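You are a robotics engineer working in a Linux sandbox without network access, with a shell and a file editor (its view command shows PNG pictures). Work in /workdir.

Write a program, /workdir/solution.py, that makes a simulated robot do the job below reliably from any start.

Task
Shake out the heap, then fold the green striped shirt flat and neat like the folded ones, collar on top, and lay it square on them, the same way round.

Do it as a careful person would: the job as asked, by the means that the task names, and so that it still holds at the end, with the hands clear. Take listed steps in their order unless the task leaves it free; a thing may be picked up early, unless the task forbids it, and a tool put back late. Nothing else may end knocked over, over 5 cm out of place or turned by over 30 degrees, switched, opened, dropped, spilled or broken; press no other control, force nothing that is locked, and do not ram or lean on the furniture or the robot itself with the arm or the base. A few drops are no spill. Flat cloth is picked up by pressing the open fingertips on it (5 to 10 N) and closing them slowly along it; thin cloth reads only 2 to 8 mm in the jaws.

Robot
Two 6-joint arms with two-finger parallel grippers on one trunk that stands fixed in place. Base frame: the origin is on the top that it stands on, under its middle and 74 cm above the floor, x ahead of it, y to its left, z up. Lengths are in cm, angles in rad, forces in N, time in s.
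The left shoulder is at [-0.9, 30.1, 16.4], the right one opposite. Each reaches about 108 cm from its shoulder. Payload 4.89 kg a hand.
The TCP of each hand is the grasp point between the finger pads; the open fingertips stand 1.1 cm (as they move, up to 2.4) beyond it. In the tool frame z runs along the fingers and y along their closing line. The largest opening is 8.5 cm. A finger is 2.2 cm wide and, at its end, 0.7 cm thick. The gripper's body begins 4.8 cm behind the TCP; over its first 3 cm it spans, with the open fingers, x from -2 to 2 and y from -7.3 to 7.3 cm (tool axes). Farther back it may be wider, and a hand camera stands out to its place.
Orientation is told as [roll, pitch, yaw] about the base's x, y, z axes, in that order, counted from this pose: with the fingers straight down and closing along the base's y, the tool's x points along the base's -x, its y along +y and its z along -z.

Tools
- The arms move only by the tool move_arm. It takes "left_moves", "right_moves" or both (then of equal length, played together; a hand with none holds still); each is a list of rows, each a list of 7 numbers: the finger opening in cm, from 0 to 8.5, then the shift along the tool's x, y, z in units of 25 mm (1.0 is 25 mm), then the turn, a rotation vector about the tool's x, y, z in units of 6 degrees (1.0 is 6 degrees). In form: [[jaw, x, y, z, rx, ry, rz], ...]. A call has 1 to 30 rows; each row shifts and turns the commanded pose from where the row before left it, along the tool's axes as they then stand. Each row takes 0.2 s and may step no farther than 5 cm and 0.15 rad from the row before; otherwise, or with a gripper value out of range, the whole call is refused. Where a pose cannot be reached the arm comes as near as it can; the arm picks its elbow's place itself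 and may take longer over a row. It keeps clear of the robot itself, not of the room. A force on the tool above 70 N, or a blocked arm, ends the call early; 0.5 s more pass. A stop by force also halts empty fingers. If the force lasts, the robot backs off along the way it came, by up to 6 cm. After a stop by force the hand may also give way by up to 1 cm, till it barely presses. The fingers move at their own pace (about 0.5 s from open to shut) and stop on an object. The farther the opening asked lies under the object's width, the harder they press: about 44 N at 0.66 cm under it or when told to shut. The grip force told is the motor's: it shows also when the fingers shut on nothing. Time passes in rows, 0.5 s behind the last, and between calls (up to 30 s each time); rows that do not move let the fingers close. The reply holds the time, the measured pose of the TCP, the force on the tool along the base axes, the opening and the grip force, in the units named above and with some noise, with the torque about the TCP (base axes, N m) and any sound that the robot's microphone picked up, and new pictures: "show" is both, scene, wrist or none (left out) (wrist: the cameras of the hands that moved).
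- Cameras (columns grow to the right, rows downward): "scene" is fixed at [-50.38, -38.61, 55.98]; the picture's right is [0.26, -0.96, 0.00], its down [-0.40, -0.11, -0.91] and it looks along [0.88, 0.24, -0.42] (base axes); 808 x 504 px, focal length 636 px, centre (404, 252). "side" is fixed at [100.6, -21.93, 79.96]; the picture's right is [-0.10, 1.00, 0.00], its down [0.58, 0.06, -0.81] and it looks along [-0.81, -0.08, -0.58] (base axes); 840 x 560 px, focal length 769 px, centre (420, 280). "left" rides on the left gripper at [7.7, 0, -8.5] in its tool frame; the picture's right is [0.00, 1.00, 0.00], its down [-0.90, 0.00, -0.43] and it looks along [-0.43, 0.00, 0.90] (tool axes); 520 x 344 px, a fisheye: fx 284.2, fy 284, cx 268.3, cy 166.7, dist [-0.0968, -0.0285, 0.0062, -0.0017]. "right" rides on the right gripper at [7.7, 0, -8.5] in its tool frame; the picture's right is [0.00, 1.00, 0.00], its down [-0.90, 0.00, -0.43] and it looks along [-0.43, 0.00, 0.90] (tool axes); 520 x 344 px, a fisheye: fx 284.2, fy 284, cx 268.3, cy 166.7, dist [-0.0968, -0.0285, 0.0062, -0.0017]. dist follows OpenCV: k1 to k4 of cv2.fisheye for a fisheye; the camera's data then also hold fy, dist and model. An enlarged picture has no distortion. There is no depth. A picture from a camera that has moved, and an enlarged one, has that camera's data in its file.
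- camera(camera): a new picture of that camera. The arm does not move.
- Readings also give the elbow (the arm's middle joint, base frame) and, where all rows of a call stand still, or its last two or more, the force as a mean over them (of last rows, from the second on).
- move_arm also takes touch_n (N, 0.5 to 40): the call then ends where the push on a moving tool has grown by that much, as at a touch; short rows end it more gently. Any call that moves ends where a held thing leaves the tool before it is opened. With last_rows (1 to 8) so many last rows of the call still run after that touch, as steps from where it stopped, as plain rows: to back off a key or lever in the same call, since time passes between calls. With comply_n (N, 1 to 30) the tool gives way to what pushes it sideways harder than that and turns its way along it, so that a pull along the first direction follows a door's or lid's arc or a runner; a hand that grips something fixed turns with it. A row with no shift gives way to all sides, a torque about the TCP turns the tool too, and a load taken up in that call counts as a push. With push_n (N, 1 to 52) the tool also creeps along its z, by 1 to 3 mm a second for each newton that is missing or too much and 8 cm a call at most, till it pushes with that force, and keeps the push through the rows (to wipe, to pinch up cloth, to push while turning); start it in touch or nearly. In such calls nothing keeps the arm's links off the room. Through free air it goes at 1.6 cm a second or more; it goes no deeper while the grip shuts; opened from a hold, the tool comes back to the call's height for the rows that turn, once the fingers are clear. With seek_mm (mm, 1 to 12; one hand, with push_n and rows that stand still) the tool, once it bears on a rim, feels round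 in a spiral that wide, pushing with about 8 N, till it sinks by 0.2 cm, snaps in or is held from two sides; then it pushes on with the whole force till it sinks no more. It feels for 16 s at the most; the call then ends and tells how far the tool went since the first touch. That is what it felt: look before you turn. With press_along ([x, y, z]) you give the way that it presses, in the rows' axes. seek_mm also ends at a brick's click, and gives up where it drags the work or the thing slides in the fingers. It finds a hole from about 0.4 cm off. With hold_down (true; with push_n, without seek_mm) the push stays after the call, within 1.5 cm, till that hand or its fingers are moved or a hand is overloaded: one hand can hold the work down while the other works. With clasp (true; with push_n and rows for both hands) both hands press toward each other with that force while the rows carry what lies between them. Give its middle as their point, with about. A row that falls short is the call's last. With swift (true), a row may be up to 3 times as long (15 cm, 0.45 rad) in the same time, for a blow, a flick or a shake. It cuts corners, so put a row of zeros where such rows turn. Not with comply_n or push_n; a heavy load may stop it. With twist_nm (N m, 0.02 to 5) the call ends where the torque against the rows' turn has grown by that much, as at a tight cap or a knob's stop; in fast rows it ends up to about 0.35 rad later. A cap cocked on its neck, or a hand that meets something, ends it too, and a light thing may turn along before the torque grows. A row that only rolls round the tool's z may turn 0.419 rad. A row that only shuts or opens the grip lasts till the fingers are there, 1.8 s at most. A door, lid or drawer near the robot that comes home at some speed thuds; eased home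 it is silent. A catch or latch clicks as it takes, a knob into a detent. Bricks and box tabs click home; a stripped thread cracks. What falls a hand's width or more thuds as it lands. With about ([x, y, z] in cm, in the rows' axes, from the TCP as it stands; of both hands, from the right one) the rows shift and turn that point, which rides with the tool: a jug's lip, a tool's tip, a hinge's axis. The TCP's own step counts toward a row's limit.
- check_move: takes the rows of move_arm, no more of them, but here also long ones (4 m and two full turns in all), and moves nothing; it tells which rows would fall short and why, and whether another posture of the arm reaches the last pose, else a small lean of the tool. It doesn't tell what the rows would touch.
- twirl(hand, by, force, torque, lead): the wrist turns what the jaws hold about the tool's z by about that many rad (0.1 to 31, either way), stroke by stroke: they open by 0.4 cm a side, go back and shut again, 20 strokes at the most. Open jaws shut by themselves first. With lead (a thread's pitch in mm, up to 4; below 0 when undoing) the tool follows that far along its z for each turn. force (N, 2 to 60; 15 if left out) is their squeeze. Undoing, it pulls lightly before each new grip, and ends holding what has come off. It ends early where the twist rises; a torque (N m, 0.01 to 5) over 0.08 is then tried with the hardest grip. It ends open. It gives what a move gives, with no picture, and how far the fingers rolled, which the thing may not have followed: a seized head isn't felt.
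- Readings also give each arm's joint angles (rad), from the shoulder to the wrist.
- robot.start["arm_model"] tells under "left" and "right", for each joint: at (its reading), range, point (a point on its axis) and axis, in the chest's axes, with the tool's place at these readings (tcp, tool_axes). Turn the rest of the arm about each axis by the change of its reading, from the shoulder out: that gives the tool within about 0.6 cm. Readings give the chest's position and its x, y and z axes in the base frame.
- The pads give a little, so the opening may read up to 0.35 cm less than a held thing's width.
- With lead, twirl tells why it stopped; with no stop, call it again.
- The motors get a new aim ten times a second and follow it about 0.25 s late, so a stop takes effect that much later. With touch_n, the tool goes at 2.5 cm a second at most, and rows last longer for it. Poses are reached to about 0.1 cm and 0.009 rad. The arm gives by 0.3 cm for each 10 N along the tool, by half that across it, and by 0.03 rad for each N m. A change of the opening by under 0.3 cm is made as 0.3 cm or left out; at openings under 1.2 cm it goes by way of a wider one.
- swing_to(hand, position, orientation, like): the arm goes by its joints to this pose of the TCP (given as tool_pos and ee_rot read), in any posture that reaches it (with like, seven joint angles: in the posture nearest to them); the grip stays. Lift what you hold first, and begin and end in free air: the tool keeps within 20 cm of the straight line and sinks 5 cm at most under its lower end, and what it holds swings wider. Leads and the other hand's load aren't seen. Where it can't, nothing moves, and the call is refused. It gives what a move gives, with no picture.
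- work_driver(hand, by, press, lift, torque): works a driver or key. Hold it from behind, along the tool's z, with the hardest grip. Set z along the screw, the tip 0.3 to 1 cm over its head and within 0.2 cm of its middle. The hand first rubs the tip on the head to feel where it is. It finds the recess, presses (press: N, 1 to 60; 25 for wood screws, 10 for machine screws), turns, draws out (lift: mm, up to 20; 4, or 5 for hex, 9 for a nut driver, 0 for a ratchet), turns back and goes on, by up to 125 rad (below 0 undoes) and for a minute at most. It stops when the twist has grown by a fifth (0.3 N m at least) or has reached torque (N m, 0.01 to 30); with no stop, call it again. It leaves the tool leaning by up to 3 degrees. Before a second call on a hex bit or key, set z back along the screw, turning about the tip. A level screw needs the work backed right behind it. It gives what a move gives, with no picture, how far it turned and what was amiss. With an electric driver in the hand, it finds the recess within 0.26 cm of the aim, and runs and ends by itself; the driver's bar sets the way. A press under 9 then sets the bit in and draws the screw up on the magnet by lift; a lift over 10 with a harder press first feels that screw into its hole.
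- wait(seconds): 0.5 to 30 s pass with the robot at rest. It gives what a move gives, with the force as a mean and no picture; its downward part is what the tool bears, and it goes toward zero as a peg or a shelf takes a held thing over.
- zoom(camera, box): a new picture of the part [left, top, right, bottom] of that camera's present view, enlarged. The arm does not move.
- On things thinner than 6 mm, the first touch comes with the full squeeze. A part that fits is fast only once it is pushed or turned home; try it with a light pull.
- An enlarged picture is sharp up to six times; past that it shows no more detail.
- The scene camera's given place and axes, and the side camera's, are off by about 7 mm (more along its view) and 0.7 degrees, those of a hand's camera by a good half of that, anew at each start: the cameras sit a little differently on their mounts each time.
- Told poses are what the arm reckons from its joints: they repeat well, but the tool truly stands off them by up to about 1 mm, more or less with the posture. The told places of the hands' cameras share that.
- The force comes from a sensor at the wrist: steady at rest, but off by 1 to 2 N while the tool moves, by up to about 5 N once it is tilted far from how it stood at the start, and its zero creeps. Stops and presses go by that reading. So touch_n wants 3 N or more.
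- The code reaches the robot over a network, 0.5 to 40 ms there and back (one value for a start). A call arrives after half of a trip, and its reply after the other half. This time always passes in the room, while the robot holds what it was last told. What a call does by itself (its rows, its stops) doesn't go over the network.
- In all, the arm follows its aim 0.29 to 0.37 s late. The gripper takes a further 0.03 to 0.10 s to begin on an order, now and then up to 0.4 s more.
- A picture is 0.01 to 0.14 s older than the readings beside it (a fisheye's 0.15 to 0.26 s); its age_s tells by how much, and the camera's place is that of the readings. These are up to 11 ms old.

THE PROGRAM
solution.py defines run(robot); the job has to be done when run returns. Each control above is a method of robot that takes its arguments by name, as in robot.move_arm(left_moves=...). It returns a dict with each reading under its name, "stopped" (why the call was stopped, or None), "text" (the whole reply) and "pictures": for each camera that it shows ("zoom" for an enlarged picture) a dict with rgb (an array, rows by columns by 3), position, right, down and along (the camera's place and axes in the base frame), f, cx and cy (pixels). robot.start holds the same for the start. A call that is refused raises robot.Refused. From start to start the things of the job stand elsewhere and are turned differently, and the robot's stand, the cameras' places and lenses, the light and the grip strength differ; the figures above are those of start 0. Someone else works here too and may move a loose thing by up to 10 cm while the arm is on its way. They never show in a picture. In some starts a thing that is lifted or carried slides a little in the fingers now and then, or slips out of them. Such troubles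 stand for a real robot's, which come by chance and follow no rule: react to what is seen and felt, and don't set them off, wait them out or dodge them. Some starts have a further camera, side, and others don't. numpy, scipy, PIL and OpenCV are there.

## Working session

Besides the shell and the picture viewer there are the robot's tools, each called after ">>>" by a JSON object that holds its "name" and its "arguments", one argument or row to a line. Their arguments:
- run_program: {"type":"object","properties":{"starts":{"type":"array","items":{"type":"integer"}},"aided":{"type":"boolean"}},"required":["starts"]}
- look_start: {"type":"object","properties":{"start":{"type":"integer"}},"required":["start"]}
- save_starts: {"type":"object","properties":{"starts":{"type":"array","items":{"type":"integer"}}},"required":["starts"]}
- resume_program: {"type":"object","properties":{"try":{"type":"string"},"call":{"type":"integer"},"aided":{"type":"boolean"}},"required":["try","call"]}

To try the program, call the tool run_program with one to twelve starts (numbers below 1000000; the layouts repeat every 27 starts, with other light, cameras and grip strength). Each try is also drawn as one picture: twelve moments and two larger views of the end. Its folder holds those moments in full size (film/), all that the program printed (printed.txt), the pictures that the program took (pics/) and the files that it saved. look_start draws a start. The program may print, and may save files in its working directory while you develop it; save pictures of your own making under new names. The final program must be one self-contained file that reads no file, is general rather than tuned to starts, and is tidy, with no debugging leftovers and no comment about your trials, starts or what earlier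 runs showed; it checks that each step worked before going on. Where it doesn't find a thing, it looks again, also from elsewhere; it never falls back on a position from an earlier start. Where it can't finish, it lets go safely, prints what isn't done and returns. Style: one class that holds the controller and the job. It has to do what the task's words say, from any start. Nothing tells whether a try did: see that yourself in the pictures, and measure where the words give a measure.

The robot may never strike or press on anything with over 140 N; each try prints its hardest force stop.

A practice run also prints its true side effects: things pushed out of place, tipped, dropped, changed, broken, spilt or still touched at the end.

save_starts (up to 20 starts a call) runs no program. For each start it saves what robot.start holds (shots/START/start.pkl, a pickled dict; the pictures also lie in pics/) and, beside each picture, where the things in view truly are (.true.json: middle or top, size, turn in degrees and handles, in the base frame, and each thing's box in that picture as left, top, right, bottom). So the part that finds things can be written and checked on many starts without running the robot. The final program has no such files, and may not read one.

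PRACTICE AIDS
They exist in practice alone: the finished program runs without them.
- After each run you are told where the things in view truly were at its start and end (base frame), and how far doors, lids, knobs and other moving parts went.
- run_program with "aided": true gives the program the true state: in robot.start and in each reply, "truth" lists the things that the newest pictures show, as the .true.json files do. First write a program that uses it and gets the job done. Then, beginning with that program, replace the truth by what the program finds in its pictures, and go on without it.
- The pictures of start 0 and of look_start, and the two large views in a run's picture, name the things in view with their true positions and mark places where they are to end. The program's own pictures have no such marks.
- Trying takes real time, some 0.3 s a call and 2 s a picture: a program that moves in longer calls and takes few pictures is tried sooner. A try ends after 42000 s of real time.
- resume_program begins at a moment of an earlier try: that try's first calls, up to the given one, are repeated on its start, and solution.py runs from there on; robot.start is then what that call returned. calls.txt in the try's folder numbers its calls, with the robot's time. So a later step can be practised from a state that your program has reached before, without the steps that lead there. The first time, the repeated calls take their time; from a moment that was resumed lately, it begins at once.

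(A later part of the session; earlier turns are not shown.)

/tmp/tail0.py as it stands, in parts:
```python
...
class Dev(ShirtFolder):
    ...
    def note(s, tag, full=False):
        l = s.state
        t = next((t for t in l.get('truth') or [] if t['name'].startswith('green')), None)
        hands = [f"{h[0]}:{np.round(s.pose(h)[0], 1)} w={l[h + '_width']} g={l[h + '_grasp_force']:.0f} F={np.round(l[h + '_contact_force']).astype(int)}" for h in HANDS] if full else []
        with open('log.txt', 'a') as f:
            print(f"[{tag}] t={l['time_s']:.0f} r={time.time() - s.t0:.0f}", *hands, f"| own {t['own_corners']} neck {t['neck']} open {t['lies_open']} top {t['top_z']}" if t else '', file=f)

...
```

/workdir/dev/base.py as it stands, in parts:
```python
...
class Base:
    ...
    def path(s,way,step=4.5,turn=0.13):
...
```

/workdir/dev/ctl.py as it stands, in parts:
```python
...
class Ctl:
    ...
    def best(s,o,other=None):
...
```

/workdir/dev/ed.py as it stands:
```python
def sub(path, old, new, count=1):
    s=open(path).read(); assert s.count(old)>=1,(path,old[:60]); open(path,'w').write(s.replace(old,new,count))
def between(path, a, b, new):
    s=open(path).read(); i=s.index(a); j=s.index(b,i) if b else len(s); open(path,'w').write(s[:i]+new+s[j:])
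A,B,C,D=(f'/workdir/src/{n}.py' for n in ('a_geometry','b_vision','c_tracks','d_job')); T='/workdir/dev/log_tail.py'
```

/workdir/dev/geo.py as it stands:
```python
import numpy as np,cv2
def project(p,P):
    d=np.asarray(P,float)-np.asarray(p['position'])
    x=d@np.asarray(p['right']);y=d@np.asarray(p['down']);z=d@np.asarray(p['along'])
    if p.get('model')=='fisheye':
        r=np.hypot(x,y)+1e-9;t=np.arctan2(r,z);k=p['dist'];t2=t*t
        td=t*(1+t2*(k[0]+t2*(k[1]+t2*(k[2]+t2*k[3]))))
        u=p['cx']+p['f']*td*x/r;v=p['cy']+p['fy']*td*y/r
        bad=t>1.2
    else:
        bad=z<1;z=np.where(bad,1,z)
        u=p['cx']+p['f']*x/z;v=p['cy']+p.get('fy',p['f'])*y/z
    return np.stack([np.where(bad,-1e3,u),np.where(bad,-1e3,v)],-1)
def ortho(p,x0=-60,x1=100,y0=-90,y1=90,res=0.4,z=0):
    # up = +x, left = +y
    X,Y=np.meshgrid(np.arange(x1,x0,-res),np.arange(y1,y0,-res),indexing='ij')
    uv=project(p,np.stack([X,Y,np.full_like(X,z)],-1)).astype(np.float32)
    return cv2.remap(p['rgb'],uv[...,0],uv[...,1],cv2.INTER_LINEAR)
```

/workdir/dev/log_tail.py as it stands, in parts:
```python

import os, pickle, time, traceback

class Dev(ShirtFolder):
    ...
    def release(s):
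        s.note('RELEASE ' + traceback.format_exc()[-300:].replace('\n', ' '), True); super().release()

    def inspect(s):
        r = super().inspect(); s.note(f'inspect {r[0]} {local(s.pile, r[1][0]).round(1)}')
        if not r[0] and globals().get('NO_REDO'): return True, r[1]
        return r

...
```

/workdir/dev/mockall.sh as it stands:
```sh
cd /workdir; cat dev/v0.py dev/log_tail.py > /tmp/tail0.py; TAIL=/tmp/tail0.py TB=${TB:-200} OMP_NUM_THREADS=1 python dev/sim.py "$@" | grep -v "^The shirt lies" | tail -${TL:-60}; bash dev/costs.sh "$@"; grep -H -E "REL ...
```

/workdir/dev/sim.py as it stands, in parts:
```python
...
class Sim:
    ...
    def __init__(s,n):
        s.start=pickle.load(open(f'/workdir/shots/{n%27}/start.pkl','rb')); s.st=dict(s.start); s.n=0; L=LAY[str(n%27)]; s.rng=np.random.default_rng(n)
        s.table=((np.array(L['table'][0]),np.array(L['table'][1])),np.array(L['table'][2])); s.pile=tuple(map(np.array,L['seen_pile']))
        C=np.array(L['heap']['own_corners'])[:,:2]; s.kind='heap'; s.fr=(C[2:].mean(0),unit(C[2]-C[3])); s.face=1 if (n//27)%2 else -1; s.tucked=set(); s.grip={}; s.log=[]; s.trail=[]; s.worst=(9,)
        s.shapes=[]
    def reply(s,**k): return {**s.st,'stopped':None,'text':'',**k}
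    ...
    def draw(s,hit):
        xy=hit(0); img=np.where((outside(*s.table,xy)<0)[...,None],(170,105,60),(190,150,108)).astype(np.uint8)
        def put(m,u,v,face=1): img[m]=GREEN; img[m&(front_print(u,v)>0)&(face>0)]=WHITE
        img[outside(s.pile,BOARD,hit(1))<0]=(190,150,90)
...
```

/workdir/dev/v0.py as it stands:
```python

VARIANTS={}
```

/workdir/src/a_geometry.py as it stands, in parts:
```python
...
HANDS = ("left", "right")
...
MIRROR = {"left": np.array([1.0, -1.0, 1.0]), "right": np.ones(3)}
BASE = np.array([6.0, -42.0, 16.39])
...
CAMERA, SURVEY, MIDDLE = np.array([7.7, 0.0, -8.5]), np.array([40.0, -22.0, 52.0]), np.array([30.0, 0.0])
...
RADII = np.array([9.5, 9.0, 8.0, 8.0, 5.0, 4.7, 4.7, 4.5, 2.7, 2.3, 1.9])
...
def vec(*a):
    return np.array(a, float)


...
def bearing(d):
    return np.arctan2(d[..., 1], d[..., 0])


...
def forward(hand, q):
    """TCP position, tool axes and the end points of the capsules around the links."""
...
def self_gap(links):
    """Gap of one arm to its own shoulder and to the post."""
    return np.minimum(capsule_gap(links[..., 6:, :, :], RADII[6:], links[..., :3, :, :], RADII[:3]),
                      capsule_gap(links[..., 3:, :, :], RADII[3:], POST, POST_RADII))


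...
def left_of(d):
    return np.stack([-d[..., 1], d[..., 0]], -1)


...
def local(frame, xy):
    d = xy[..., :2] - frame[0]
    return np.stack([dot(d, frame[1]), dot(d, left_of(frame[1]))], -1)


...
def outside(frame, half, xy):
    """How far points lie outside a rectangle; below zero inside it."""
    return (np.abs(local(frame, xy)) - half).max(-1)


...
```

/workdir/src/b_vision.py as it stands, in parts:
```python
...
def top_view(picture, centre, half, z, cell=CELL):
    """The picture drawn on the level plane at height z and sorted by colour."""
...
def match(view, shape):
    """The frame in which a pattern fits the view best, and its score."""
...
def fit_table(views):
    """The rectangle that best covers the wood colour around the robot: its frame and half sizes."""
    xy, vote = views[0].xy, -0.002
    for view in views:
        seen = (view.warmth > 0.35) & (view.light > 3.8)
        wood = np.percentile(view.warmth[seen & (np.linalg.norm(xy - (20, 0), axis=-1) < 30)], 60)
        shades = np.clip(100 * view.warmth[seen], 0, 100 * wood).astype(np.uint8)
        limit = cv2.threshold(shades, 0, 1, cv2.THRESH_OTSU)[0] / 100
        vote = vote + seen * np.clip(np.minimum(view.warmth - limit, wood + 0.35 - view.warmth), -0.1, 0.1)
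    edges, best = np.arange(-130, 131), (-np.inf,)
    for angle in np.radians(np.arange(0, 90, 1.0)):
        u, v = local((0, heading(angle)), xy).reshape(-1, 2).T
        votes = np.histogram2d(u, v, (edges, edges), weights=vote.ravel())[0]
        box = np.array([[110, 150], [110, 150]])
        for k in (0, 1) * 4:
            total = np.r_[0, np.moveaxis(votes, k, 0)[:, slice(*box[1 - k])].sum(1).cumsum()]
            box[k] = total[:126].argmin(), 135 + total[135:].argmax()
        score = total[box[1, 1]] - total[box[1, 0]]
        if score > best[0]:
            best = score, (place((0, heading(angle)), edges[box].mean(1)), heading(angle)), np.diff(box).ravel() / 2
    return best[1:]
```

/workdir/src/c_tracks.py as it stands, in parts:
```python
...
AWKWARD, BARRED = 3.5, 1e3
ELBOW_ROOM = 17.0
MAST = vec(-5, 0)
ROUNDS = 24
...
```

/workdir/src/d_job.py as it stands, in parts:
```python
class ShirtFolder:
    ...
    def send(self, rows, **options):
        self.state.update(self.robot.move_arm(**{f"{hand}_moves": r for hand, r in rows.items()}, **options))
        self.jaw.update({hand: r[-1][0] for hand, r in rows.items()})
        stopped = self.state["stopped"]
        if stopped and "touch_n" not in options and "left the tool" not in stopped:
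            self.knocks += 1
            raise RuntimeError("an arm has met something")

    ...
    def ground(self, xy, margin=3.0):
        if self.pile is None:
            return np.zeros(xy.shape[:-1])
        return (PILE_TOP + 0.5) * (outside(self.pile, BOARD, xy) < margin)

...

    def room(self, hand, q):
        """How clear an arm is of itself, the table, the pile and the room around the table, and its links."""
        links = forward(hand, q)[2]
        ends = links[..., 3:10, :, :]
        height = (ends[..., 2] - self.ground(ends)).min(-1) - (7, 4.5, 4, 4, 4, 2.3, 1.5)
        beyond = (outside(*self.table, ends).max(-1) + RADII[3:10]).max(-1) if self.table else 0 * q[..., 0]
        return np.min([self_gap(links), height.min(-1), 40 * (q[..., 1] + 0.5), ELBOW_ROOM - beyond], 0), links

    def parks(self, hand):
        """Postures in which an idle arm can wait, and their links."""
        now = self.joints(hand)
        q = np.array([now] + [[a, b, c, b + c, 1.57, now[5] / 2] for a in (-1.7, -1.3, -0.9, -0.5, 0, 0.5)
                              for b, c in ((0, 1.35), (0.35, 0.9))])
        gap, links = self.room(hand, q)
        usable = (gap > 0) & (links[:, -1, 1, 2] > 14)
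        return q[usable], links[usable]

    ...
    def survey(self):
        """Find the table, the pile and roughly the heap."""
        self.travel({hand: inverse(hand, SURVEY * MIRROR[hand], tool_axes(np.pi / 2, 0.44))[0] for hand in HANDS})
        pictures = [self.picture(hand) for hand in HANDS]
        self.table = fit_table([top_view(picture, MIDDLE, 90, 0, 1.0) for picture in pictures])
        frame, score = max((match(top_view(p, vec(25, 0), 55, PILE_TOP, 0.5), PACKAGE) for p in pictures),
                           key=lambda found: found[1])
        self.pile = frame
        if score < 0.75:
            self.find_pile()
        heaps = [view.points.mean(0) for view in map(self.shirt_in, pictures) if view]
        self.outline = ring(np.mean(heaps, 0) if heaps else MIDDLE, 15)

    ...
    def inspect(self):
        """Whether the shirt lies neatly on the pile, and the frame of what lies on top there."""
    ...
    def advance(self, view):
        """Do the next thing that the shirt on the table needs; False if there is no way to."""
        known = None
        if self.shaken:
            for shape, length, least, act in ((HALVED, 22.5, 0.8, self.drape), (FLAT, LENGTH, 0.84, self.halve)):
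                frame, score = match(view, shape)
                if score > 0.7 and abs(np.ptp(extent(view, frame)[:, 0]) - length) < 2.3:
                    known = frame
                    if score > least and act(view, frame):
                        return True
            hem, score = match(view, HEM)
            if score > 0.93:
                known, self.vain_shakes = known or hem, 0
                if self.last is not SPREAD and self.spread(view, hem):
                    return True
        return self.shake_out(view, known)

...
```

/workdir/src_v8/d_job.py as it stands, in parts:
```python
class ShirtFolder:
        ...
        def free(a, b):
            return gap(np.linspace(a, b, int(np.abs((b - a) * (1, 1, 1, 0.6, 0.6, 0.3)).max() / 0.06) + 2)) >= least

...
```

View /tmp/a.jpg

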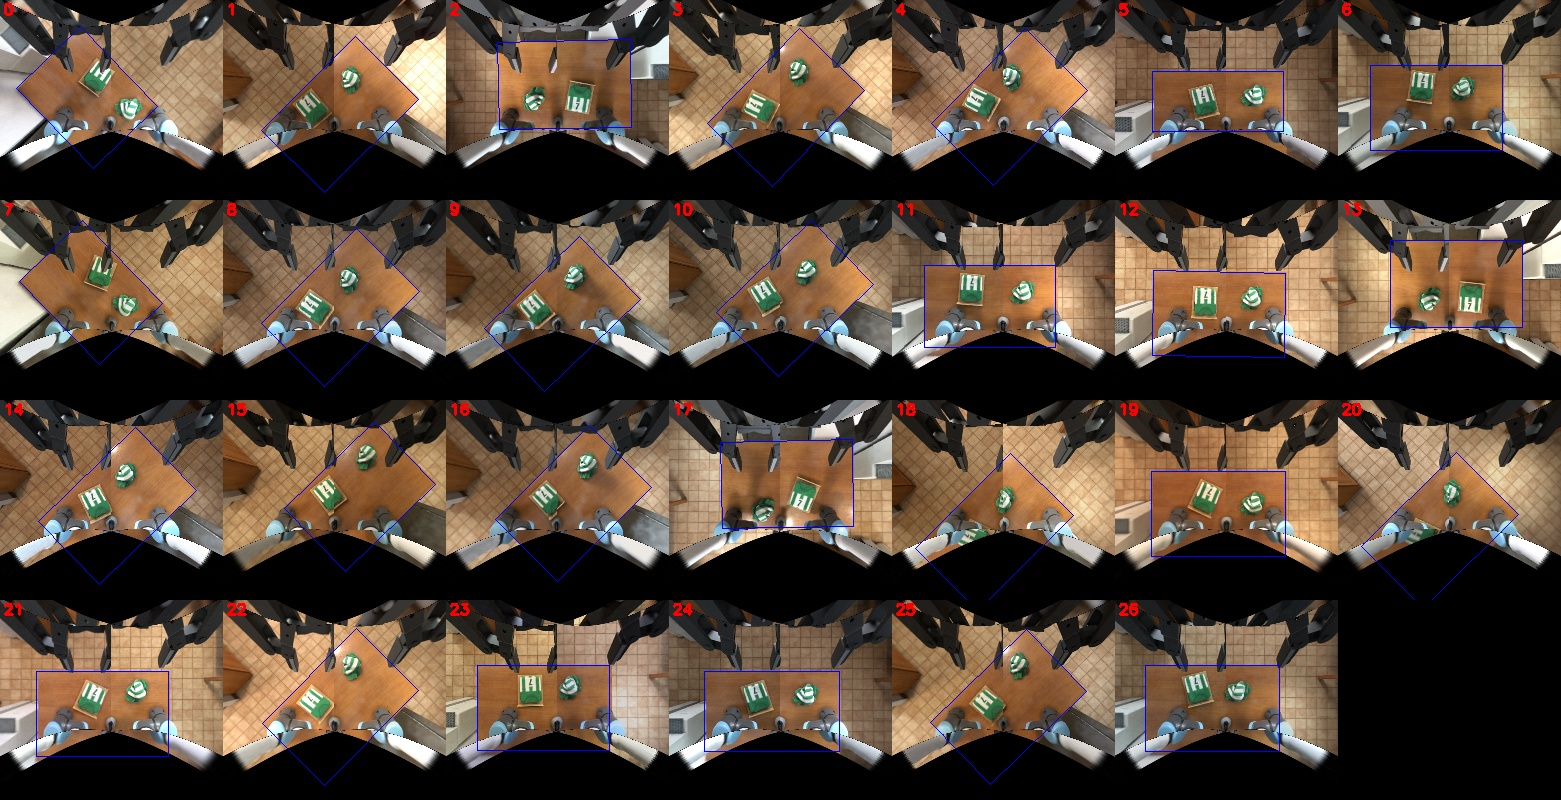

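```bash
cd /workdir; cat runs/019_start18/log.txt | cut -c1-260 | tail -14; ls runs/019_start18; cat dev/ends.py; python dev/ends.py 019 18,19,5 /tmp/a.jpg; python - <<'E'
import json
L=json.load(open('/workdir/dev/layouts.json')); print(L['18'])
E
```

```text
[laid] t=111 r=2139 l:[33.1  4.3  3.8] w=0.39 g=10 F=[0 0 0] r:[ 39.3 -19.    3.8] w=0.33 g=39 F=[0 0 0] | own [[22.6, -24.0, 0.1], [15.9, 2.1, 0.2], [20.3, 7.9, 0.8], [31.9, -28.2, 0.1]] neck [15.1, -12.4, 0.2] open 0.5 top 4.8
[free] t=113 r=2161 | own [[22.6, -24.0, 0.1], [15.9, 2.1, 0.2], [20.3, 8.0, 0.8], [31.9, -28.2, 0.1]] neck [15.0, -12.4, 0.2] open 0.51 top 4.6
[look halve] t=116 r=2171 | own [[22.6, -24.0, 0.1], [15.9, 2.1, 0.2], [20.3, 8.0, 0.8], [31.9, -28.2, 0.1]] neck [15.0, -12.4, 0.2] open 0.51 top 4.6
[seen halved 0.47/0.92 area 747 [None, [-16.6, 15.3], [-20.9, 19.2]] u [20.8 43.5]] t=116 r=2173 | own [[22.6, -24.0, 0.1], [15.9, 2.1, 0.2], [20.3, 8.0, 0.8], [31.9, -28.2, 0.1]] neck [15.0, -12.4, 0.2] open 0.51 top 4.6
[look pile] t=121 r=2190 | own [[22.6, -24.0, 0.1], [15.9, 2.1, 0.2], [20.3, 8.0, 0.8], [31.9, -28.2, 0.1]] neck [15.0, -12.4, 0.2] open 0.51 top 4.6
[pile [-10.8  24.6] -114.6] t=121 r=2191 | own [[22.6, -24.0, 0.1], [15.9, 2.1, 0.2], [20.3, 8.0, 0.8], [31.9, -28.2, 0.1]] neck [15.0, -12.4, 0.2] open 0.51 top 4.6
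[drape cost 10.2 right sw0 [30  0]/[ 0 60] left sw0 [0 0]/[-15   0]] t=121 r=2192 | own [[22.6, -24.0, 0.1], [15.9, 2.1, 0.2], [20.3, 8.0, 0.8], [31.9, -28.2, 0.1]] neck [15.0, -12.4, 0.2] open 0.51 top 4.6
[push] t=133 r=2253 l:[ 22.  -20.5   2.4] w=5.55 g=2 F=[-1  1  7] r:[ 36.8 -16.8   2.6] w=5.55 g=2 F=[3 0 7] | own [[22.3, -24.5, 0.1], [15.9, 2.1, 0.2], [20.3, 8.0, 0.8], [31.9, -28.2, 0.1]] neck [15.1, -12.4, 0.2] open 0.5 top 4.6
[shut True] t=135 r=2307 l:[ 22.3 -20.6   2.8] w=0.63 g=25 F=[-2  0 13] r:[ 36.6 -16.8   3. ] w=0.6 g=19 F=[ 2  1 10] | own [[21.8, -22.5, 0.1], [16.0, 0.2, 0.2], [20.3, 6.8, 0.6], [31.4, -27.8, 0.1]] neck [15.8, -14.7, 0.2] open 0.45 top 4.2
[hang] t=143 r=2629 l:[-11.5  17.1  40.7] w=0.57 g=39 F=[ 2  5 -1] r:[-3.3 30.  39.5] w=0.51 g=39 F=[ 0 -5  0] | own [[-11.2, 16.4, 35.4], [-10.1, 18.3, 13.9], [-11.6, 26.8, 7.9], [-6.1, 21.9, 27.7]] neck [-14.3, 14.9, 30.3] open 0.11 top 40.7
[laid] t=148 r=2831 l:[-7.2 15.3  9. ] w=0.57 g=39 F=[2 6 0] r:[ 0.9 28.5  8. ] w=0.51 g=39 F=[-2 -5  1] | own [[-8.9, 15.4, 5.0], [-11.4, 20.2, 5.1], [-10.0, 26.8, 5.7], [-13.5, 25.1, 6.8]] neck [-15.7, 15.7, 5.1] open 0.27 top 10.1
[free] t=150 r=2877 | own [[-8.9, 15.7, 5.1], [-11.4, 20.3, 5.1], [-10.0, 26.9, 5.7], [-13.7, 25.2, 6.7]] neck [-15.7, 15.9, 5.1] open 0.28 top 9.7
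[look drape] t=156 r=2895 | own [[-8.9, 15.7, 5.1], [-11.4, 20.3, 5.1], [-10.0, 26.9, 5.7], [-13.7, 25.2, 6.7]] neck [-15.7, 15.9, 5.1] open 0.28 top 9.7
[inspect True [-1.5 -0.1]] t=156 r=2896 | own [[-8.9, 15.7, 5.1], [-11.4, 20.3, 5.1], [-10.0, 26.9, 5.7], [-13.7, 25.2, 6.7]] neck [-15.7, 15.9, 5.1] open 0.28 top 9.7
01_pile.pkl
02_survey.pkl
03_drag.pkl
04_shake.pkl
05_spread.pkl
06_halve.pkl
07_pile.pkl
08_drape.pkl
calls.txt
film
film.png
log.txt
pics
printed.txt
solution.py
import sys,glob,json,pickle,os; sys.path.insert(0,'/workdir/dev')
from geo import *
# run starts out [n]: side-camera crops of the last n moments, and the last wrist view
rows=[]; N=int(sys.argv[4]) if len(sys.argv)>4 else 1; S=380 if N<3 else 330
def crop(f,P,r):
    p=json.load(open(f[:-3]+'json')); p=p.get('camera',p); im=cv2.imread(f); u,v=project(p,P); k=p['f']*r/np.linalg.norm(np.array(p['position'])-P); h=S/2
    M=np.array([[h/k,0,h-u*h/k],[0,h/k,h-v*h/k]]); return cv2.warpAffine(im,M,(S,S),flags=cv2.INTER_CUBIC)
for n in sys.argv[2].split(','):
    d=f'/workdir/runs/{sys.argv[1]}_start{n}' if '_' not in n else '/workdir/runs/'+n.replace('_','_start'); z=sorted(glob.glob(d+'/[0-9][0-9]_drape.pkl'))
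    if not z: continue
    p=pickle.load(open(z[-1],'rb')); c,a=p['pile']; fs=sorted(glob.glob(d+f"/pics/*_{os.environ.get('CAM','side')}.png"))[1:] or sorted(glob.glob(d+'/pics/*_scene.png'))[1:]
    b=np.array([-a[1],a[0]]); g=np.linspace(17,-17,S); XY=c+g[:,None,None]*a+g[None,:,None]*b
    uv=project(p,np.concatenate([XY,np.full((S,S,1),7.3)],-1)).astype(np.float32); top=cv2.remap(p['rgb'],uv[...,0],uv[...,1],cv2.INTER_CUBIC)[...,::-1].copy()
    for m,col in((0,(0,0,255)),(2.5,(255,0,0))): cv2.rectangle(top,(int((17-9.1-m)*S/34),int((17-11.2-m)*S/34)),(int((17+9.1+m)*S/34),int((17+11.2+m)*S/34)),col,1)
    cv2.putText(top,n,(4,16),0,.6,(0,255,255),1)
    ims=[crop(f,np.r_[c,5+4*min(i,4)],17+2*i) for i,f in enumerate(fs[::-1][:N])][::-1]+[top]
    rows.append((np.vstack if N<3 else np.hstack)(ims))
cv2.imwrite(sys.argv[3],(np.hstack if N<3 else np.vstack)(rows),[1,88])
{'pile': None, 'heap': {'name': 'green striped shirt', 'centre': [20.8, -1.2, 3.2], 'corners': [[10.0, -2.2, 0.2], [31.9, -6.5, 0.3], [32.1, -0.8, 0.4], [10.9, 6.8, 0.9]], 'top_z': 11.1, 'own_corners': [[27.6, 3.0, 0.1], [21.6, -1.2, 0.1], [11.7, 5.1, 0.1], [29.4, -5.3, 0.1]], 'lies_open': 0.21, 'neck': [12.4, -3.3, 0.5]}, 'table': [[-8.838834764831844, 7.424621202458749], [0.7071067811865476, 0.7071067811865475], [40.0, 60.5]], 'seen_pile': [[-10.970193888861555, 22.860941965849186], [-0.3454078722051226, -0.9384526636004236]], 'fixed': 1}
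```

View /tmp/a.jpg

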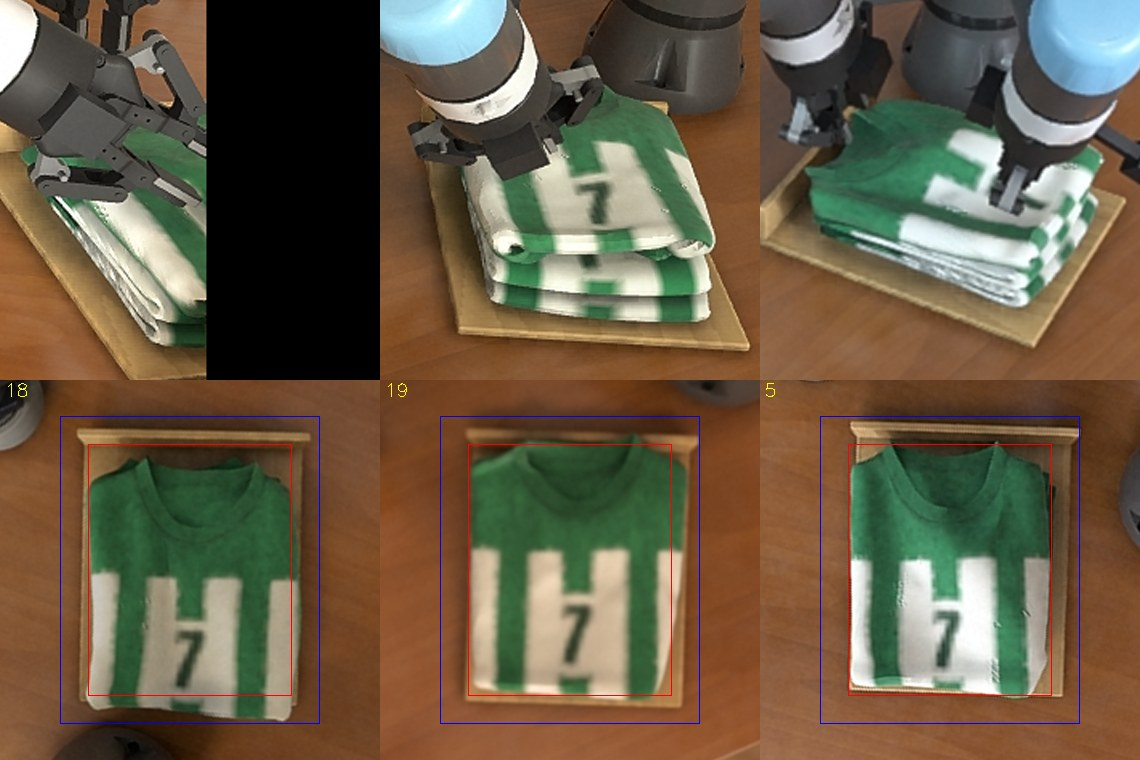

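```bash
cd /workdir; cat > dev/offs.py <<'E'
import glob,re,sys,json,numpy as np,os
L=json.load(open('/workdir/dev/layouts.json'))
for d in sorted(sum([glob.glob(f'/workdir/runs/{r}_start*') for r in sys.argv[1:]],[])):
    if not os.path.exists(d+'/log.txt'): continue
    T=open(d+'/log.txt').read().split('\n'); n=int(d.split('start')[1])%27; pile=None
    for l in T:
        m=re.match(r'\[pile \[\s*(\S+)\s+(\S+?)\s*\] (\S+)\]',l)
        if m: pile=np.array(m.groups(),float)
        if l.startswith('[drape cost'): c=l.split('] t=')[0]
        if l.startswith('[seen halved'): u=l.split(' u ')[1].split(']')[0]
        if l.startswith('[inspect') and 'neck' in l:
            k=np.array(eval(l.split('neck ')[1].split(' open')[0]))[:2]; a=np.radians(pile[2]); R=np.array([[np.cos(a),np.sin(a)],[-np.sin(a),np.cos(a)]])
            t=L[str(n)]['pile']; tp=R@(np.array(t['centre'][:2])-pile[:2]) if t else None
            print(os.path.basename(d),l.split('] t=')[0],'neck',(R@(k-pile[:2])).round(1),'true pile',None if tp is None else tp.round(1),u,c)
E
python dev/offs.py 017 018 019; python - <<'E'
import json
L=json.load(open('/workdir/dev/layouts.json')); print(L['19']['pile'])
E
```

```text
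019_start18 [inspect True [-1.5 -0.1] neck [10.  -0.8] true pile None [20.8 43.5 [drape cost 10.2 right sw0 [30  0]/[ 0 60] left sw0 [0 0]/[-15   0]
[[22.4, 17.8], 66.0]Traceback (most recent call last):
  File "/workdir/dev/offs.py", line 13, in <module>
    t=L[str(n)]['pile']; tp=R@(np.array(t['centre'][:2])-pile[:2]) if t else None
                                        ~^^^^^^^^^^
TypeError: list indices must be integers or slices, not str
```

```bash
cd /workdir; sed -i "s/t\['centre'\]\[:2\]/t[0]/" dev/offs.py; python dev/offs.py 016 017 018 019; grep -h -o "inspect.*" runs/01[78]*/log.txt | head -3; tail -3 runs/018_start10/log.txt | cut -c1-250
```

```text
019_start18 [inspect True [-1.5 -0.1] neck [10.  -0.8] true pile None [20.8 43.5 [drape cost 10.2 right sw0 [30  0]/[ 0 60] left sw0 [0 0]/[-15   0]
019_start19 [inspect True [ 1.  -0.8] neck [11.6 -0.6] true pile [-0.3 -0. ] [20.5 43.4 [drape cost 4.4 right sw0 [30  0]/[30 26] left sw0 [0 0]/[ 0 15]
019_start5 [inspect True [0.2 0.1] neck [10.2  0.4] true pile [-0.  -0.5] [21.4 43.3 [drape cost 1.9 left sw0 [15  0]/[15 29] right sw0 [0 0]/[ 0 30]
[laid] t=119 r=1556 l:[36.2 11.7  9. ] w=0.45 g=42 F=[-2 -1  1] r:[23.   3.3  9.1] w=0.63 g=15 F=[0 1 0] | own [[19.2, 6.1, 5.7], [19.3, 8.0, 5.1], [25.6, 7.8, 5.0], [24.3, 13.8, 7.8]] neck [14.6, 7.6, 5.0] open 0.24 top 10.3
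[free] t=121 r=1601 | own [[19.2, 6.3, 5.6], [19.3, 8.0, 5.1], [25.6, 7.8, 5.0], [24.2, 14.0, 7.9]] neck [14.5, 7.8, 5.4] open 0.25 top 10.2
[look drape] t=125 r=1623 | own [[19.2, 6.3, 5.6], [19.3, 8.0, 5.1], [25.6, 7.8, 5.0], [24.2, 14.0, 7.9]] neck [14.5, 7.8, 5.4] open 0.25 top 10.2
```

```bash
cd /workdir; python - <<'E'
exec(open('dev/ed.py').read())
sub(B,'''    return best[1:]
''','''    return best[1:]


def wall_on_left(views, frame, half):
    """The table's frame, turned so that the long side behind which less floor shows is on its left, and its half sizes."""
    axis = frame[1] if half[0] > half[1] else left_of(frame[1])
    half = np.sort(half)[::-1]
    u, v = np.moveaxis(local((frame[0], axis), views[0].xy), -1, 0)
    beyond = np.sign(v) * ((np.abs(u) < half[0]) & (np.abs(np.abs(v) - half[1] - 12) < 9))
    floor = sum(np.sign(view.warmth - 0.33) * (view.light > 4.3) for view in views)
    return (frame[0], -axis if (floor * beyond).sum() > 0 else axis), half
''')
sub(D,'''        self.table = fit_table([top_view(picture, MIDDLE, 90, 0, 1.0) for picture in pictures])
''','''        views = [top_view(picture, MIDDLE, 90, 0, 1.0) for picture in pictures]
        self.table = wall_on_left(views, *fit_table(views))
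''')
between(D,'    def room(self','    def parks(','''    def room(self, hand, q):
        """How clear an arm is of itself, the table, the pile and the room around the table, and its links."""
        links = forward(hand, q)[2]
        ends, radii = links[..., 3:10, :, :], RADII[3:10, None]
        gaps = [ends[..., 2] - self.ground(ends) - vec(7, 4.5, 4, 4, 4, 2.3, 1.5)[:, None]]
        if self.table:
            frame, half = self.table
            to_wall = half[1] - local(frame, ends)[..., 1] - radii
            # Things hang on the wall higher up. An arm that is mounted close to it has its elbow's swing free.
            wanted = np.interp(ends[..., 2], (30, 45), (2, OVERHANG))
            wanted[..., 0, :] = wanted[..., 1, 0] = min(OVERHANG, half[1] - local(frame, BASE * MIRROR[hand])[1] - ELBOW_SWING)
            gaps += [to_wall - wanted, ELBOW_ROOM - outside(frame, half, ends) - radii]
        return np.min([self_gap(links), np.min(gaps, (0, -1, -2)), 40 * (q[..., 1] + 0.5)], 0), links

''')
sub(C,'ELBOW_ROOM = 17.0\n','ELBOW_ROOM, ELBOW_SWING, OVERHANG = 17.0, 25.0, 10.0\n')
sub(D,'raise RuntimeError("an arm has met something")','raise RuntimeError(f"an arm has met something ({stopped})")')
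sub(D,'if score > least and act(view, frame):','if score > least - 0.08 * (self.misses > 0) and act(view, frame):')
E
cat > /tmp/t.py <<'E'
__name__='x'
exec(open('/workdir/dev/sim.py').read())
import glob
from PIL import Image
def load(f):
    p=json.load(open(f[:-3]+'json')); p['rgb']=np.array(Image.open(f).convert('RGB')); return p
sets=[(n,[pickle.load(open(f"{glob.glob(f'/workdir/runs/00[567]_start{n}')[0]}/{h}_fish.pkl",'rb')) for h in HANDS]) for n in range(27)]
for d in sorted(glob.glob('/workdir/runs/01[6-9]_*')):
    if os.path.exists(d+'/pics/002_left.png'): sets.append((int(d.split('start')[1]),[load(d+'/pics/002_left.png'),load(d+'/pics/003_right.png')]))
W={}
for n,P in sets:
    V=[top_view(p,MIDDLE,90,0,1.0) for p in P]; fr,half=wall_on_left(V,*fit_table(V))
    u,v=np.moveaxis(local(fr,V[0].xy),-1,0); b=np.sign(v)*((np.abs(u)<half[0])&(np.abs(np.abs(v)-half[1]-12)<9)); fl=sum(np.sign(w.warmth-.33)*(w.light>4.3) for w in V)
    print(n,'wall toward',np.degrees(bearing(left_of(fr[1]))).round(),half,'votes wall',fl[b>0].sum(),'open',fl[b<0].sum(),'base dist',[(half[1]-local(fr,BASE*MIRROR[h])[1]).round() for h in HANDS]); W.setdefault(n,left_of(fr[1]).tolist())
json.dump(W,open('/tmp/walls.json','w'))
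E
python /tmp/t.py
```

```text
0 wall toward 134.0 [50. 40.] votes wall -1591.0 open 2514.0 base dist [np.float64(14.0), np.float64(74.0)]
1 wall toward -135.0 [59.5 40. ] votes wall -264.0 open 3134.0 base dist [np.float64(73.0), np.float64(14.0)]
2 wall toward 1.0 [59.5 39.5] votes wall -2018.0 open -188.0 base dist [np.float64(66.0), np.float64(68.0)]
3 wall toward -134.0 [59.5 40.5] votes wall -187.0 open 3190.0 base dist [np.float64(69.0), np.float64(9.0)]
4 wall toward -135.0 [60.  39.5] votes wall -770.0 open 2988.0 base dist [np.float64(68.0), np.float64(9.0)]
5 wall toward -180.0 [59. 27.] votes wall 191.0 open 3031.0 base dist [np.float64(14.0), np.float64(14.0)]
6 wall toward -180.0 [59.5 38. ] votes wall -59.0 open 2999.0 base dist [np.float64(31.0), np.float64(31.0)]
7 wall toward 134.0 [52.  39.5] votes wall -1719.0 open 2453.0 base dist [np.float64(8.0), np.float64(68.0)]
8 wall toward -135.0 [60.5 40. ] votes wall -491.0 open 3044.0 base dist [np.float64(69.0), np.float64(10.0)]
9 wall toward -136.0 [59.5 39. ] votes wall -668.0 open 3075.0 base dist [np.float64(70.0), np.float64(12.0)]
10 wall toward -136.0 [59.5 40. ] votes wall -865.0 open 2570.0 base dist [np.float64(67.0), np.float64(9.0)]
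11 wall toward -180.0 [59. 37.] votes wall -37.0 open 2964.0 base dist [np.float64(29.0), np.float64(29.0)]
12 wall toward 179.0 [59.5 38. ] votes wall -3.0 open 3247.0 base dist [np.float64(36.0), np.float64(38.0)]
13 wall toward 0.0 [59.5 39.5] votes wall -1622.0 open -14.0 base dist [np.float64(68.0), np.float64(68.0)]
14 wall toward -136.0 [61.  39.5] votes wall -596.0 open 3068.0 base dist [np.float64(66.0), np.float64(8.0)]
15 wall toward -136.0 [56.  39.5] votes wall -462.0 open 2498.0 base dist [np.float64(72.0), np.float64(14.0)]
16 wall toward -135.0 [59.5 39.5] votes wall -978.0 open 2793.0 base dist [np.float64(72.0), np.float64(13.0)]
17 wall toward 1.0 [59. 39.] votes wall -2215.0 open -489.0 base dist [np.float64(66.0), np.float64(68.0)]
18 wall toward -135.0 [60.5 40. ] votes wall -411.0 open 3141.0 base dist [np.float64(75.0), np.float64(16.0)]
19 wall toward -180.0 [60.  38.5] votes wall 3.0 open 3143.0 base dist [np.float64(37.0), np.float64(37.0)]
20 wall toward -135.0 [60.  39.5] votes wall -430.0 open 2982.0 base dist [np.float64(73.0), np.float64(14.0)]
21 wall toward -180.0 [59.5 38.5] votes wall 0.0 open 2930.0 base dist [np.float64(37.0), np.float64(37.0)]
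22 wall toward -135.0 [60.  39.5] votes wall -179.0 open 3411.0 base dist [np.float64(68.0), np.float64(9.0)]
23 wall toward -180.0 [59.5 38. ] votes wall -87.0 open 2347.0 base dist [np.float64(31.0), np.float64(31.0)]
24 wall toward -180.0 [60.5 36. ] votes wall 21.0 open 3124.0 base dist [np.float64(32.0), np.float64(32.0)]
25 wall toward -136.0 [60.  38.5] votes wall -578.0 open 3179.0 base dist [np.float64(65.0), np.float64(7.0)]
26 wall toward -180.0 [60.5 38.5] votes wall -100.0 open 2178.0 base dist [np.float64(32.0), np.float64(32.0)]
1 wall toward -135.0 [59.  39.5] votes wall -343.0 open 3439.0 base dist [np.float64(72.0), np.float64(13.0)]
10 wall toward -135.0 [59.5 40. ] votes wall -1061.0 open 3114.0 base dist [np.float64(69.0), np.float64(10.0)]
14 wall toward -136.0 [60.5 39.5] votes wall -621.0 open 3394.0 base dist [np.float64(66.0), np.float64(8.0)]
15 wall toward -136.0 [56.5 39.5] votes wall -402.0 open 2907.0 base dist [np.float64(72.0), np.float64(14.0)]
16 wall toward -135.0 [59.5 39.5] votes wall -1033.0 open 3152.0 base dist [np.float64(72.0), np.float64(13.0)]
25 wall toward -135.0 [59.5 39. ] votes wall -571.0 open 3570.0 base dist [np.float64(67.0), np.float64(8.0)]
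10 wall toward -134.0 [59.5 40.5] votes wall -1014.0 open 3050.0 base dist [np.float64(70.0), np.float64(10.0)]
14 wall toward -136.0 [60.5 39.5] votes wall -624.0 open 3406.0 base dist [np.float64(66.0), np.float64(8.0)]
15 wall toward -136.0 [56.5 39.5] votes wall -400.0 open 2907.0 base dist [np.float64(72.0), np.float64(14.0)]
16 wall toward -135.0 [59.5 39.5] votes wall -1045.0 open 3149.0 base dist [np.float64(72.0), np.float64(13.0)]
25 wall toward -135.0 [59.5 39. ] votes wall -558.0 open 3566.0 base dist [np.float64(67.0), np.float64(8.0)]
4 wall toward -135.0 [60.  39.5] votes wall -844.0 open 3403.0 base dist [np.float64(68.0), np.float64(9.0)]
10 wall toward -134.0 [59.5 40.5] votes wall -1014.0 open 3050.0 base dist [np.float64(70.0), np.float64(10.0)]
12 wall toward -180.0 [59.5 38. ] votes wall -5.0 open 3021.0 base dist [np.float64(36.0), np.float64(36.0)]
14 wall toward -136.0 [60.5 39.5] votes wall -619.0 open 3404.0 base dist [np.float64(66.0), np.float64(8.0)]
16 wall toward -135.0 [59.5 39.5] votes wall -1033.0 open 3152.0 base dist [np.float64(72.0), np.float64(13.0)]
19 wall toward -180.0 [60.  38.5] votes wall -4.0 open 3141.0 base dist [np.float64(37.0), np.float64(37.0)]
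2 wall toward 1.0 [60.  39.5] votes wall -1725.0 open -183.0 base dist [np.float64(66.0), np.float64(68.0)]
0 wall toward 135.0 [50.5 39.5] votes wall -1644.0 open 2552.0 base dist [np.float64(13.0), np.float64(72.0)]
18 wall toward -135.0 [60.  39.5] votes wall -446.0 open 3409.0 base dist [np.float64(73.0), np.float64(14.0)]
19 wall toward -180.0 [60.  38.5] votes wall -2.0 open 3146.0 base dist [np.float64(37.0), np.float64(37.0)]
2 wall toward 1.0 [60.  39.5] votes wall -1718.0 open -164.0 base dist [np.float64(66.0), np.float64(68.0)]
5 wall toward -180.0 [59. 35.] votes wall 65.0 open 3082.0 base dist [np.float64(30.0), np.float64(30.0)]
7 wall toward 135.0 [51.5 39.5] votes wall -1771.0 open 2485.0 base dist [np.float64(8.0), np.float64(67.0)]
```

```bash
cd /workdir; python - <<'E'
import json
exec(open('dev/ed.py').read())
L=json.load(open('dev/layouts.json')); W=json.load(open('/tmp/walls.json'))
for k in L: L[k]['wall']=W[k]
L['5']['table']=[[6.5,7],[1,0],[39.5,59]]
json.dump(L,open('dev/layouts.json','w'))
S='/workdir/dev/sim.py'
sub(S,"s.shapes=[]","s.shapes=[]; s.wall=np.array(L['wall'])")
sub(S,"        def put(m,u,v","        img[((xy-s.table[0][0])@s.wall>s.table[1].min())]=(215,215,210)\n        def put(m,u,v")
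E
time bash dev/mockall.sh $(seq 0 26)
```

```text
0 t=118 cpu=14  drag [18.  9.] | half+ [34 44] -165 | flat+ [41 44] 150 | halved+ [38 41] 90 | pack [ 0.2 -0.5] face 1 side -1
1 t=107 cpu=15  half+ [ 28 -11] -135 | flat+ [ 35 -13] 150 | halved+ [ 32 -10] -135 | pack [0.3 0.4] face 1 side 1
2 t=125 cpu=15  drag [  9. -12.] | half+ [36  8] -15 | flat+ [35 14] 75 | halved+ [41 11] -45 | pack [0.2 0.5] face 1 side 1
3 t=100 cpu=11  half+ [ 31 -11] -135 | flat+ [ 32 -10] -135 | halved+ [ 35 -13] -135 | pack [0.1 0.5] face 1 side 1
4 t=97 cpu=14  half+ [ 34 -17] -150 | flat+ [ 32 -10] -135 | halved+ [ 35 -10] -135 | pack [0.3 0.5] face 1 side 1
5 t=125 cpu=18  drag [9. 6.] | half+ [ 22 -17] -135 | flat+ [ 29 -15] -90 | halved+ [ 29 -13] -165 | pack [-0.1  0.4] face 1 side 1
6 t=108 cpu=16  half+ [29 -8] -105 | flat+ [ 35 -22] -90 | halved+ [ 32 -13] 165 | pack [0.2 0.5] face 1 side 1
7 t=118 cpu=17  drag [ 0. 12.] | half+ [40 41] 165 | flat+ [53 35] 150 | halved+ [41 35] 90 | pack [ 0.2 -0.5] face 1 side -1
8 t=99 cpu=13  half+ [ 28 -11] -135 | flat+ [ 32 -10] -135 | halved+ [ 35 -13] -135 | pack [0.2 0.3] face 1 side 1
9 t=104 cpu=14  half+ [ 28 -11] -135 | flat+ [ 35 -13] 150 | halved+ [ 38 -19] -135 | pack [0.2 0.5] face 1 side 1
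10 t=100 cpu=14  half+ [ 34 -23] -135 | flat+ [ 41 -28] -120 | halved+ [ 41 -22] -105 | pack [0.2 0.5] face 1 side 1
11 t=102 cpu=16  half+ [31 -4] 180 | flat+ [ 29 -11] 105 | halved+ [26 -7] 135 | pack [0.1 0.5] face 1 side 1
12 t=120 cpu=18  drag [6. 6.] | half+ [ 19 -17] -135 | flat+ [ 26 -15] -90 | halved+ [ 26 -13] -150 | pack [0.1 0.5] face 1 side 1
13 t=120 cpu=19  drag [  9. -12.] | half- [34 14] 150 | flat+ [35 17] 30 | halved+ [38 11] -45 | pack [0.2 0.4] face 1 side 1
14 t=94 cpu=15  half+ [ 34 -16] -150 | flat+ [ 41 -19] -150 | halved+ [ 38 -16] -165 | pack [-0.  -0.5] face 1 side -1
15 t=94 cpu=14  half+ [ 37 -25] -150 | flat+ [ 47 -31] -120 | halved+ [ 44 -22] -105 | pack [0.2 0.5] face 1 side 1
16 t=95 cpu=14  half+ [ 37 -17] -135 | flat+ [ 47 -31] -120 | halved+ [ 44 -22] -105 | pack [0.2 0.5] face 1 side 1
17 t=125 cpu=18  drag [21. -6.] | half- [34 11] 150 | flat+ [35 14] 60 | halved+ [41 11] -45 | pack [0.2 0.5] face 1 side 1
18 t=110 cpu=18  half+ [ 28 -14] -135 | flat+ [ 29 -10] -150 | halved+ [29 -7] -135 | pack [-0.   0.5] face 1 side 1
19 t=122 cpu=18  drag [15.  6.] | half+ [ 28 -13] -180 | flat+ [ 29 -18] -90 | halved+ [ 29 -16] -165 | pack [0.2 0.5] face 1 side 1
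20 t=103 cpu=15  half+ [ 28 -14] -135 | flat+ [ 29 -10] -150 | halved+ [20  2] -165 | pack [0.2 0.5] face 1 side 1
21 t=107 cpu=17  half+ [ 22 -17] -135 | flat+ [ 29 -18] -90 | halved+ [ 29 -16] -165 | pack [ 0.2 -0.5] face 1 side -1
22 t=96 cpu=13  half+ [ 34 -16] -150 | flat+ [ 32 -10] -135 | halved+ [ 32 -16] -105 | pack [0.1 0.5] face 1 side 1
23 t=106 cpu=15  half+ [ 25 -14] -135 | flat+ [ 32 -18] -90 | halved+ [ 29 -22] -75 | pack [-0.   0.5] face 1 side 1
24 t=134 cpu=18  drag [6. 6.] | half+ [ 22 -17] -135 | flat+ [ 29 -15] -90 | halved+ [ 26 -13] -45 | pack [0.1 0.5] face 1 side 1
25 t=101 cpu=15  half+ [31 -9] 135 | flat+ [ 45 -19] 180 | halved+ [ 41 -16] -135 | pack [0.1 0.5] face 1 side 1
26 t=112 cpu=17  half+ [28 -4] 180 | flat+ [ 32 -19] -90 | halved+ [ 32 -16] -45 | pack [0.2 0.5] face 1 side 1
0: drag 0.0 L [0 0]|shake 4.6 L [15 0] R [15 0]|spread 6.9 R sw-30 [0 0] L [0 0]|halve 1.8 R [0 0] L [0 0]|drape 1.1 R [15 0] L [0 0]|
1: shake 0.9 L [15 0] R [0 0]|spread 0.7 R [0 0] L [0 0]|halve 0.5 R [0 0] L [0 0]|drape 4.1 L [15 0] R [0 0]|
2: drag 0.0 R [0 0]|shake 1.3 L [0 0] R [-15 0]|spread 2.3 L [15 0] R [0 0]|halve 1.0 L [-15 0] R [0 0]|drape 1.8 L [15 0] R [0 0]|
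3: shake 0.8 L [15 0] R [0 0]|spread 1.2 R [0 0] L [0 0]|halve 0.3 R [0 0] L [0 0]|drape 2.8 L [15 0] R [0 0]|
4: shake 0.9 R [15 0] L [0 0]|spread 1.2 R [0 0] L [0 0]|halve 0.3 R [0 0] L [0 0]|drape 2.5 L [15 0] R [0 0]|
5: drag 0.0 L [0 0]|shake 2.6 L [15 0] R [0 0]|spread 4.4 L [-15 0] R [0 0]|halve 0.8 R [0 0] L [0 0]|drape 5.0 R [30 0] L [0 0]|
6: shake 2.3 L [15 0] R [0 0]|spread 2.1 R [0 0] L [15 0]|halve 1.4 R [0 0] L [0 0]|drape 3.8 R [15 0] L [0 0]|
7: drag 0.5 L [0 0]|shake 7.6 L [15 0] R sw-45 [21 21]|spread 1.6 R [0 0] L [0 0]|halve 1.3 R [0 0] L [0 0]|drape 1.0 R [15 0] L [0 0]|
8: shake 0.9 L [15 0] R [0 0]|spread 1.2 R [0 0] L [0 0]|halve 0.3 R [0 0] L [0 0]|drape 2.5 L [15 0] R [0 0]|
9: shake 0.9 L [15 0] R [0 0]|spread 0.7 R [0 0] L [0 0]|halve 0.5 R [0 0] L [0 0]|drape 4.0 L [15 0] R [0 0]|
10: shake 2.0 L [15 0] R [0 0]|spread 1.6 R [0 0] L [0 0]|halve 0.3 R [0 0] L [0 0]|drape 0.9 L [15 0] R [0 0]|
11: shake 1.7 L [0 0] R [-15 0]|spread 1.4 R [0 0] L [0 0]|halve 3.0 L [0 0] R [0 0]|drape 5.2 R [30 0] L [15 0]|
12: drag 0.0 L [0 0]|shake 3.3 L [15 0] R [0 0]|spread 4.5 R [0 0] L [0 0]|halve 0.9 R [0 0] L [0 0]|drape 5.6 L [15 0] R [15 0]|
13: drag 0.0 R [0 0]|shake 1.5 L [0 0] R [-15 0]|spread 1.5 R [0 0] L [0 0]|halve 1.0 L [-15 0] R [0 0]|drape 2.1 L [15 0] R [0 0]|
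14: shake 0.7 L [15 0] R [0 0]|spread 1.3 R [0 0] L [0 0]|halve 0.4 R [0 0] L [0 0]|drape 3.1 R [15 0] L [-15 0]|
15: shake 1.2 L [15 0] R [0 0]|spread 1.1 R [0 0] L [0 0]|halve 0.4 R [0 0] L [0 0]|drape 1.2 L [15 0] R [0 0]|
16: shake 1.0 L [15 0] R [0 0]|spread 1.4 R [0 0] L [0 0]|halve 0.3 R [0 0] L [0 0]|drape 1.0 L [15 0] R [0 0]|
17: drag 0.0 R [0 0]|shake 1.6 L [0 0] R [-15 0]|spread 1.9 R [0 0] L [0 0]|halve 1.1 L [-15 0] R [0 0]|drape 1.5 L [15 0] R [0 0]|
18: shake 5.4 L sw90 [0 15] R [0 0]|spread 1.8 R [0 0] L [0 0]|halve 0.4 R [0 0] L [0 0]|drape 13.6 R sw20 [28 -10] L sw-20 [-28 -10]|
19: drag 0.3 L [0 0]|shake 1.6 L [15 0] R [0 0]|spread 2.6 R [0 0] L [0 0]|halve 1.4 R [0 0] L [0 0]|drape 6.0 R [30 0] L [0 0]|
20: shake 3.7 R [30 0] L [15 0]|spread 1.8 R [0 0] L [0 0]|halve 1.8 R [0 0] L [0 0]|drape 8.1 R [30 0] L [0 0]|
21: shake 3.2 L [0 0] R [-15 0]|spread 2.8 R [0 0] L [0 0]|halve 1.5 R [0 0] L [0 0]|drape 5.8 L [30 0] R [0 0]|
22: shake 0.9 L [15 0] R [0 0]|spread 1.2 R [0 0] L [0 0]|halve 0.9 R [0 0] L [0 0]|drape 1.7 L [15 0] R [0 0]|
23: shake 2.4 L [15 0] R [0 0]|spread 1.7 R [0 0] L [0 0]|halve 2.5 R [0 0] L [0 0]|drape 3.2 L [15 0] R [0 0]|
24: drag 0.0 L [0 0]|shake 2.9 L [15 0] R [0 0]|spread 4.8 L [-15 0] R [0 0]|halve 3.8 R [0 0] L [0 0]|drape 2.7 L [15 0] R [0 0]|
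25: shake 1.1 R [15 0] L [0 0]|spread 1.3 R [-15 0] L [0 0]|halve 0.3 R [0 0] L [0 0]|drape 1.3 L [15 0] R [0 0]|
26: shake 2.3 L [15 0] R [15 0]|spread 1.4 R [0 0] L [0 0]|halve 2.4 R [0 0] L [0 0]|drape 1.5 L [15 0] R [0 0]|
real	3m34.429s
user	6m52.605s
sys	0m3.939s
```

```bash
cd /workdir; grep -n "wall_on_left\|OVERHANG" src/*.py | cut -c1-150; python - <<'E'
import glob,json
f=sorted(glob.glob('/workdir/shots/19/pics/*.true.json'))[0]
print(json.dumps(json.load(open(f)))[:1800])
exec(open('dev/ed.py').read())
sub(T,'''        r = super().inspect(); s.note(f'inspect {r[0]} {local(s.pile, r[1][0]).round(1)}')
''','''        r = super().inspect(); s.note(f'inspect {r[0]} {local(s.pile, r[1][0]).round(1)}')
        json.dump(s.state.get('truth'), open(f'truth{s.shots:02d}.json', 'w'))
''')
sub(T,'import os, pickle','import json, os, pickle')
sub(T,"s.note('RELEASE ' + traceback.format_exc()[-300:]","s.note('RELEASE ' + traceback.format_exc()[-200:]")
E
cat dev/v0.py; echo; cat dev/v9.py
```

```text
src/b_vision.py:192:def wall_on_left(views, frame, half):
src/c_tracks.py:29:ELBOW_ROOM, ELBOW_SWING, OVERHANG = 17.0, 25.0, 10.0
src/d_job.py:99:            wanted = np.interp(ends[..., 2], (30, 45), (2, OVERHANG))
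src/d_job.py:100:            wanted[..., 0, :] = wanted[..., 1, 0] = min(OVERHANG, half[1] - local(frame, BASE * MIRROR[hand])[1] - ELBOW_SWING)
src/d_job.py:300:        self.table = wall_on_left(views, *fit_table(views))
{"time_s": 0.0, "things": [{"name": "green striped shirt", "centre": [16.9, -24.0, 3.1], "corners": [[7.4, -18.3, 0.2], [22.7, -34.6, 0.3], [26.2, -30.1, 0.4], [13.5, -11.5, 0.9]], "top_z": 10.5, "own_corners": [[24.7, -24.4, 0.1], [17.4, -24.3, 0.1], [13.1, -13.4, 0.1], [21.3, -32.2, 0.1]], "lies_open": 0.21, "neck": [8.7, -20.6, 0.5], "box": [52, -101, 231, 24]}, {"name": "folded striped shirt", "centre": [22.4, 17.8, 3.9], "size": [18.9, 22.9, 2.1], "yaw": 66.0, "tilt": 0, "foot_top_z": [2.9, 5.0], "box": [322, -99, 509, 72]}, {"name": "folded striped shirt", "centre": [23.2, 18.1, 1.8], "size": [18.9, 22.9, 2.1], "yaw": 63.0, "tilt": 0, "foot_top_z": [0.8, 2.9], "box": [345, -46, 446, 46]}]}

VARIANTS={}


ROUNDS=8
_V2={'DRAPE.path':[(4,33),(4,29),(9.5,23.5),(17,16.2),(8.5,8.5),(1.5,3),(0,1.5)]}
VARIANTS={0:{},2:_V2,18:{},19:_V2,5:{},7:_V2}
```

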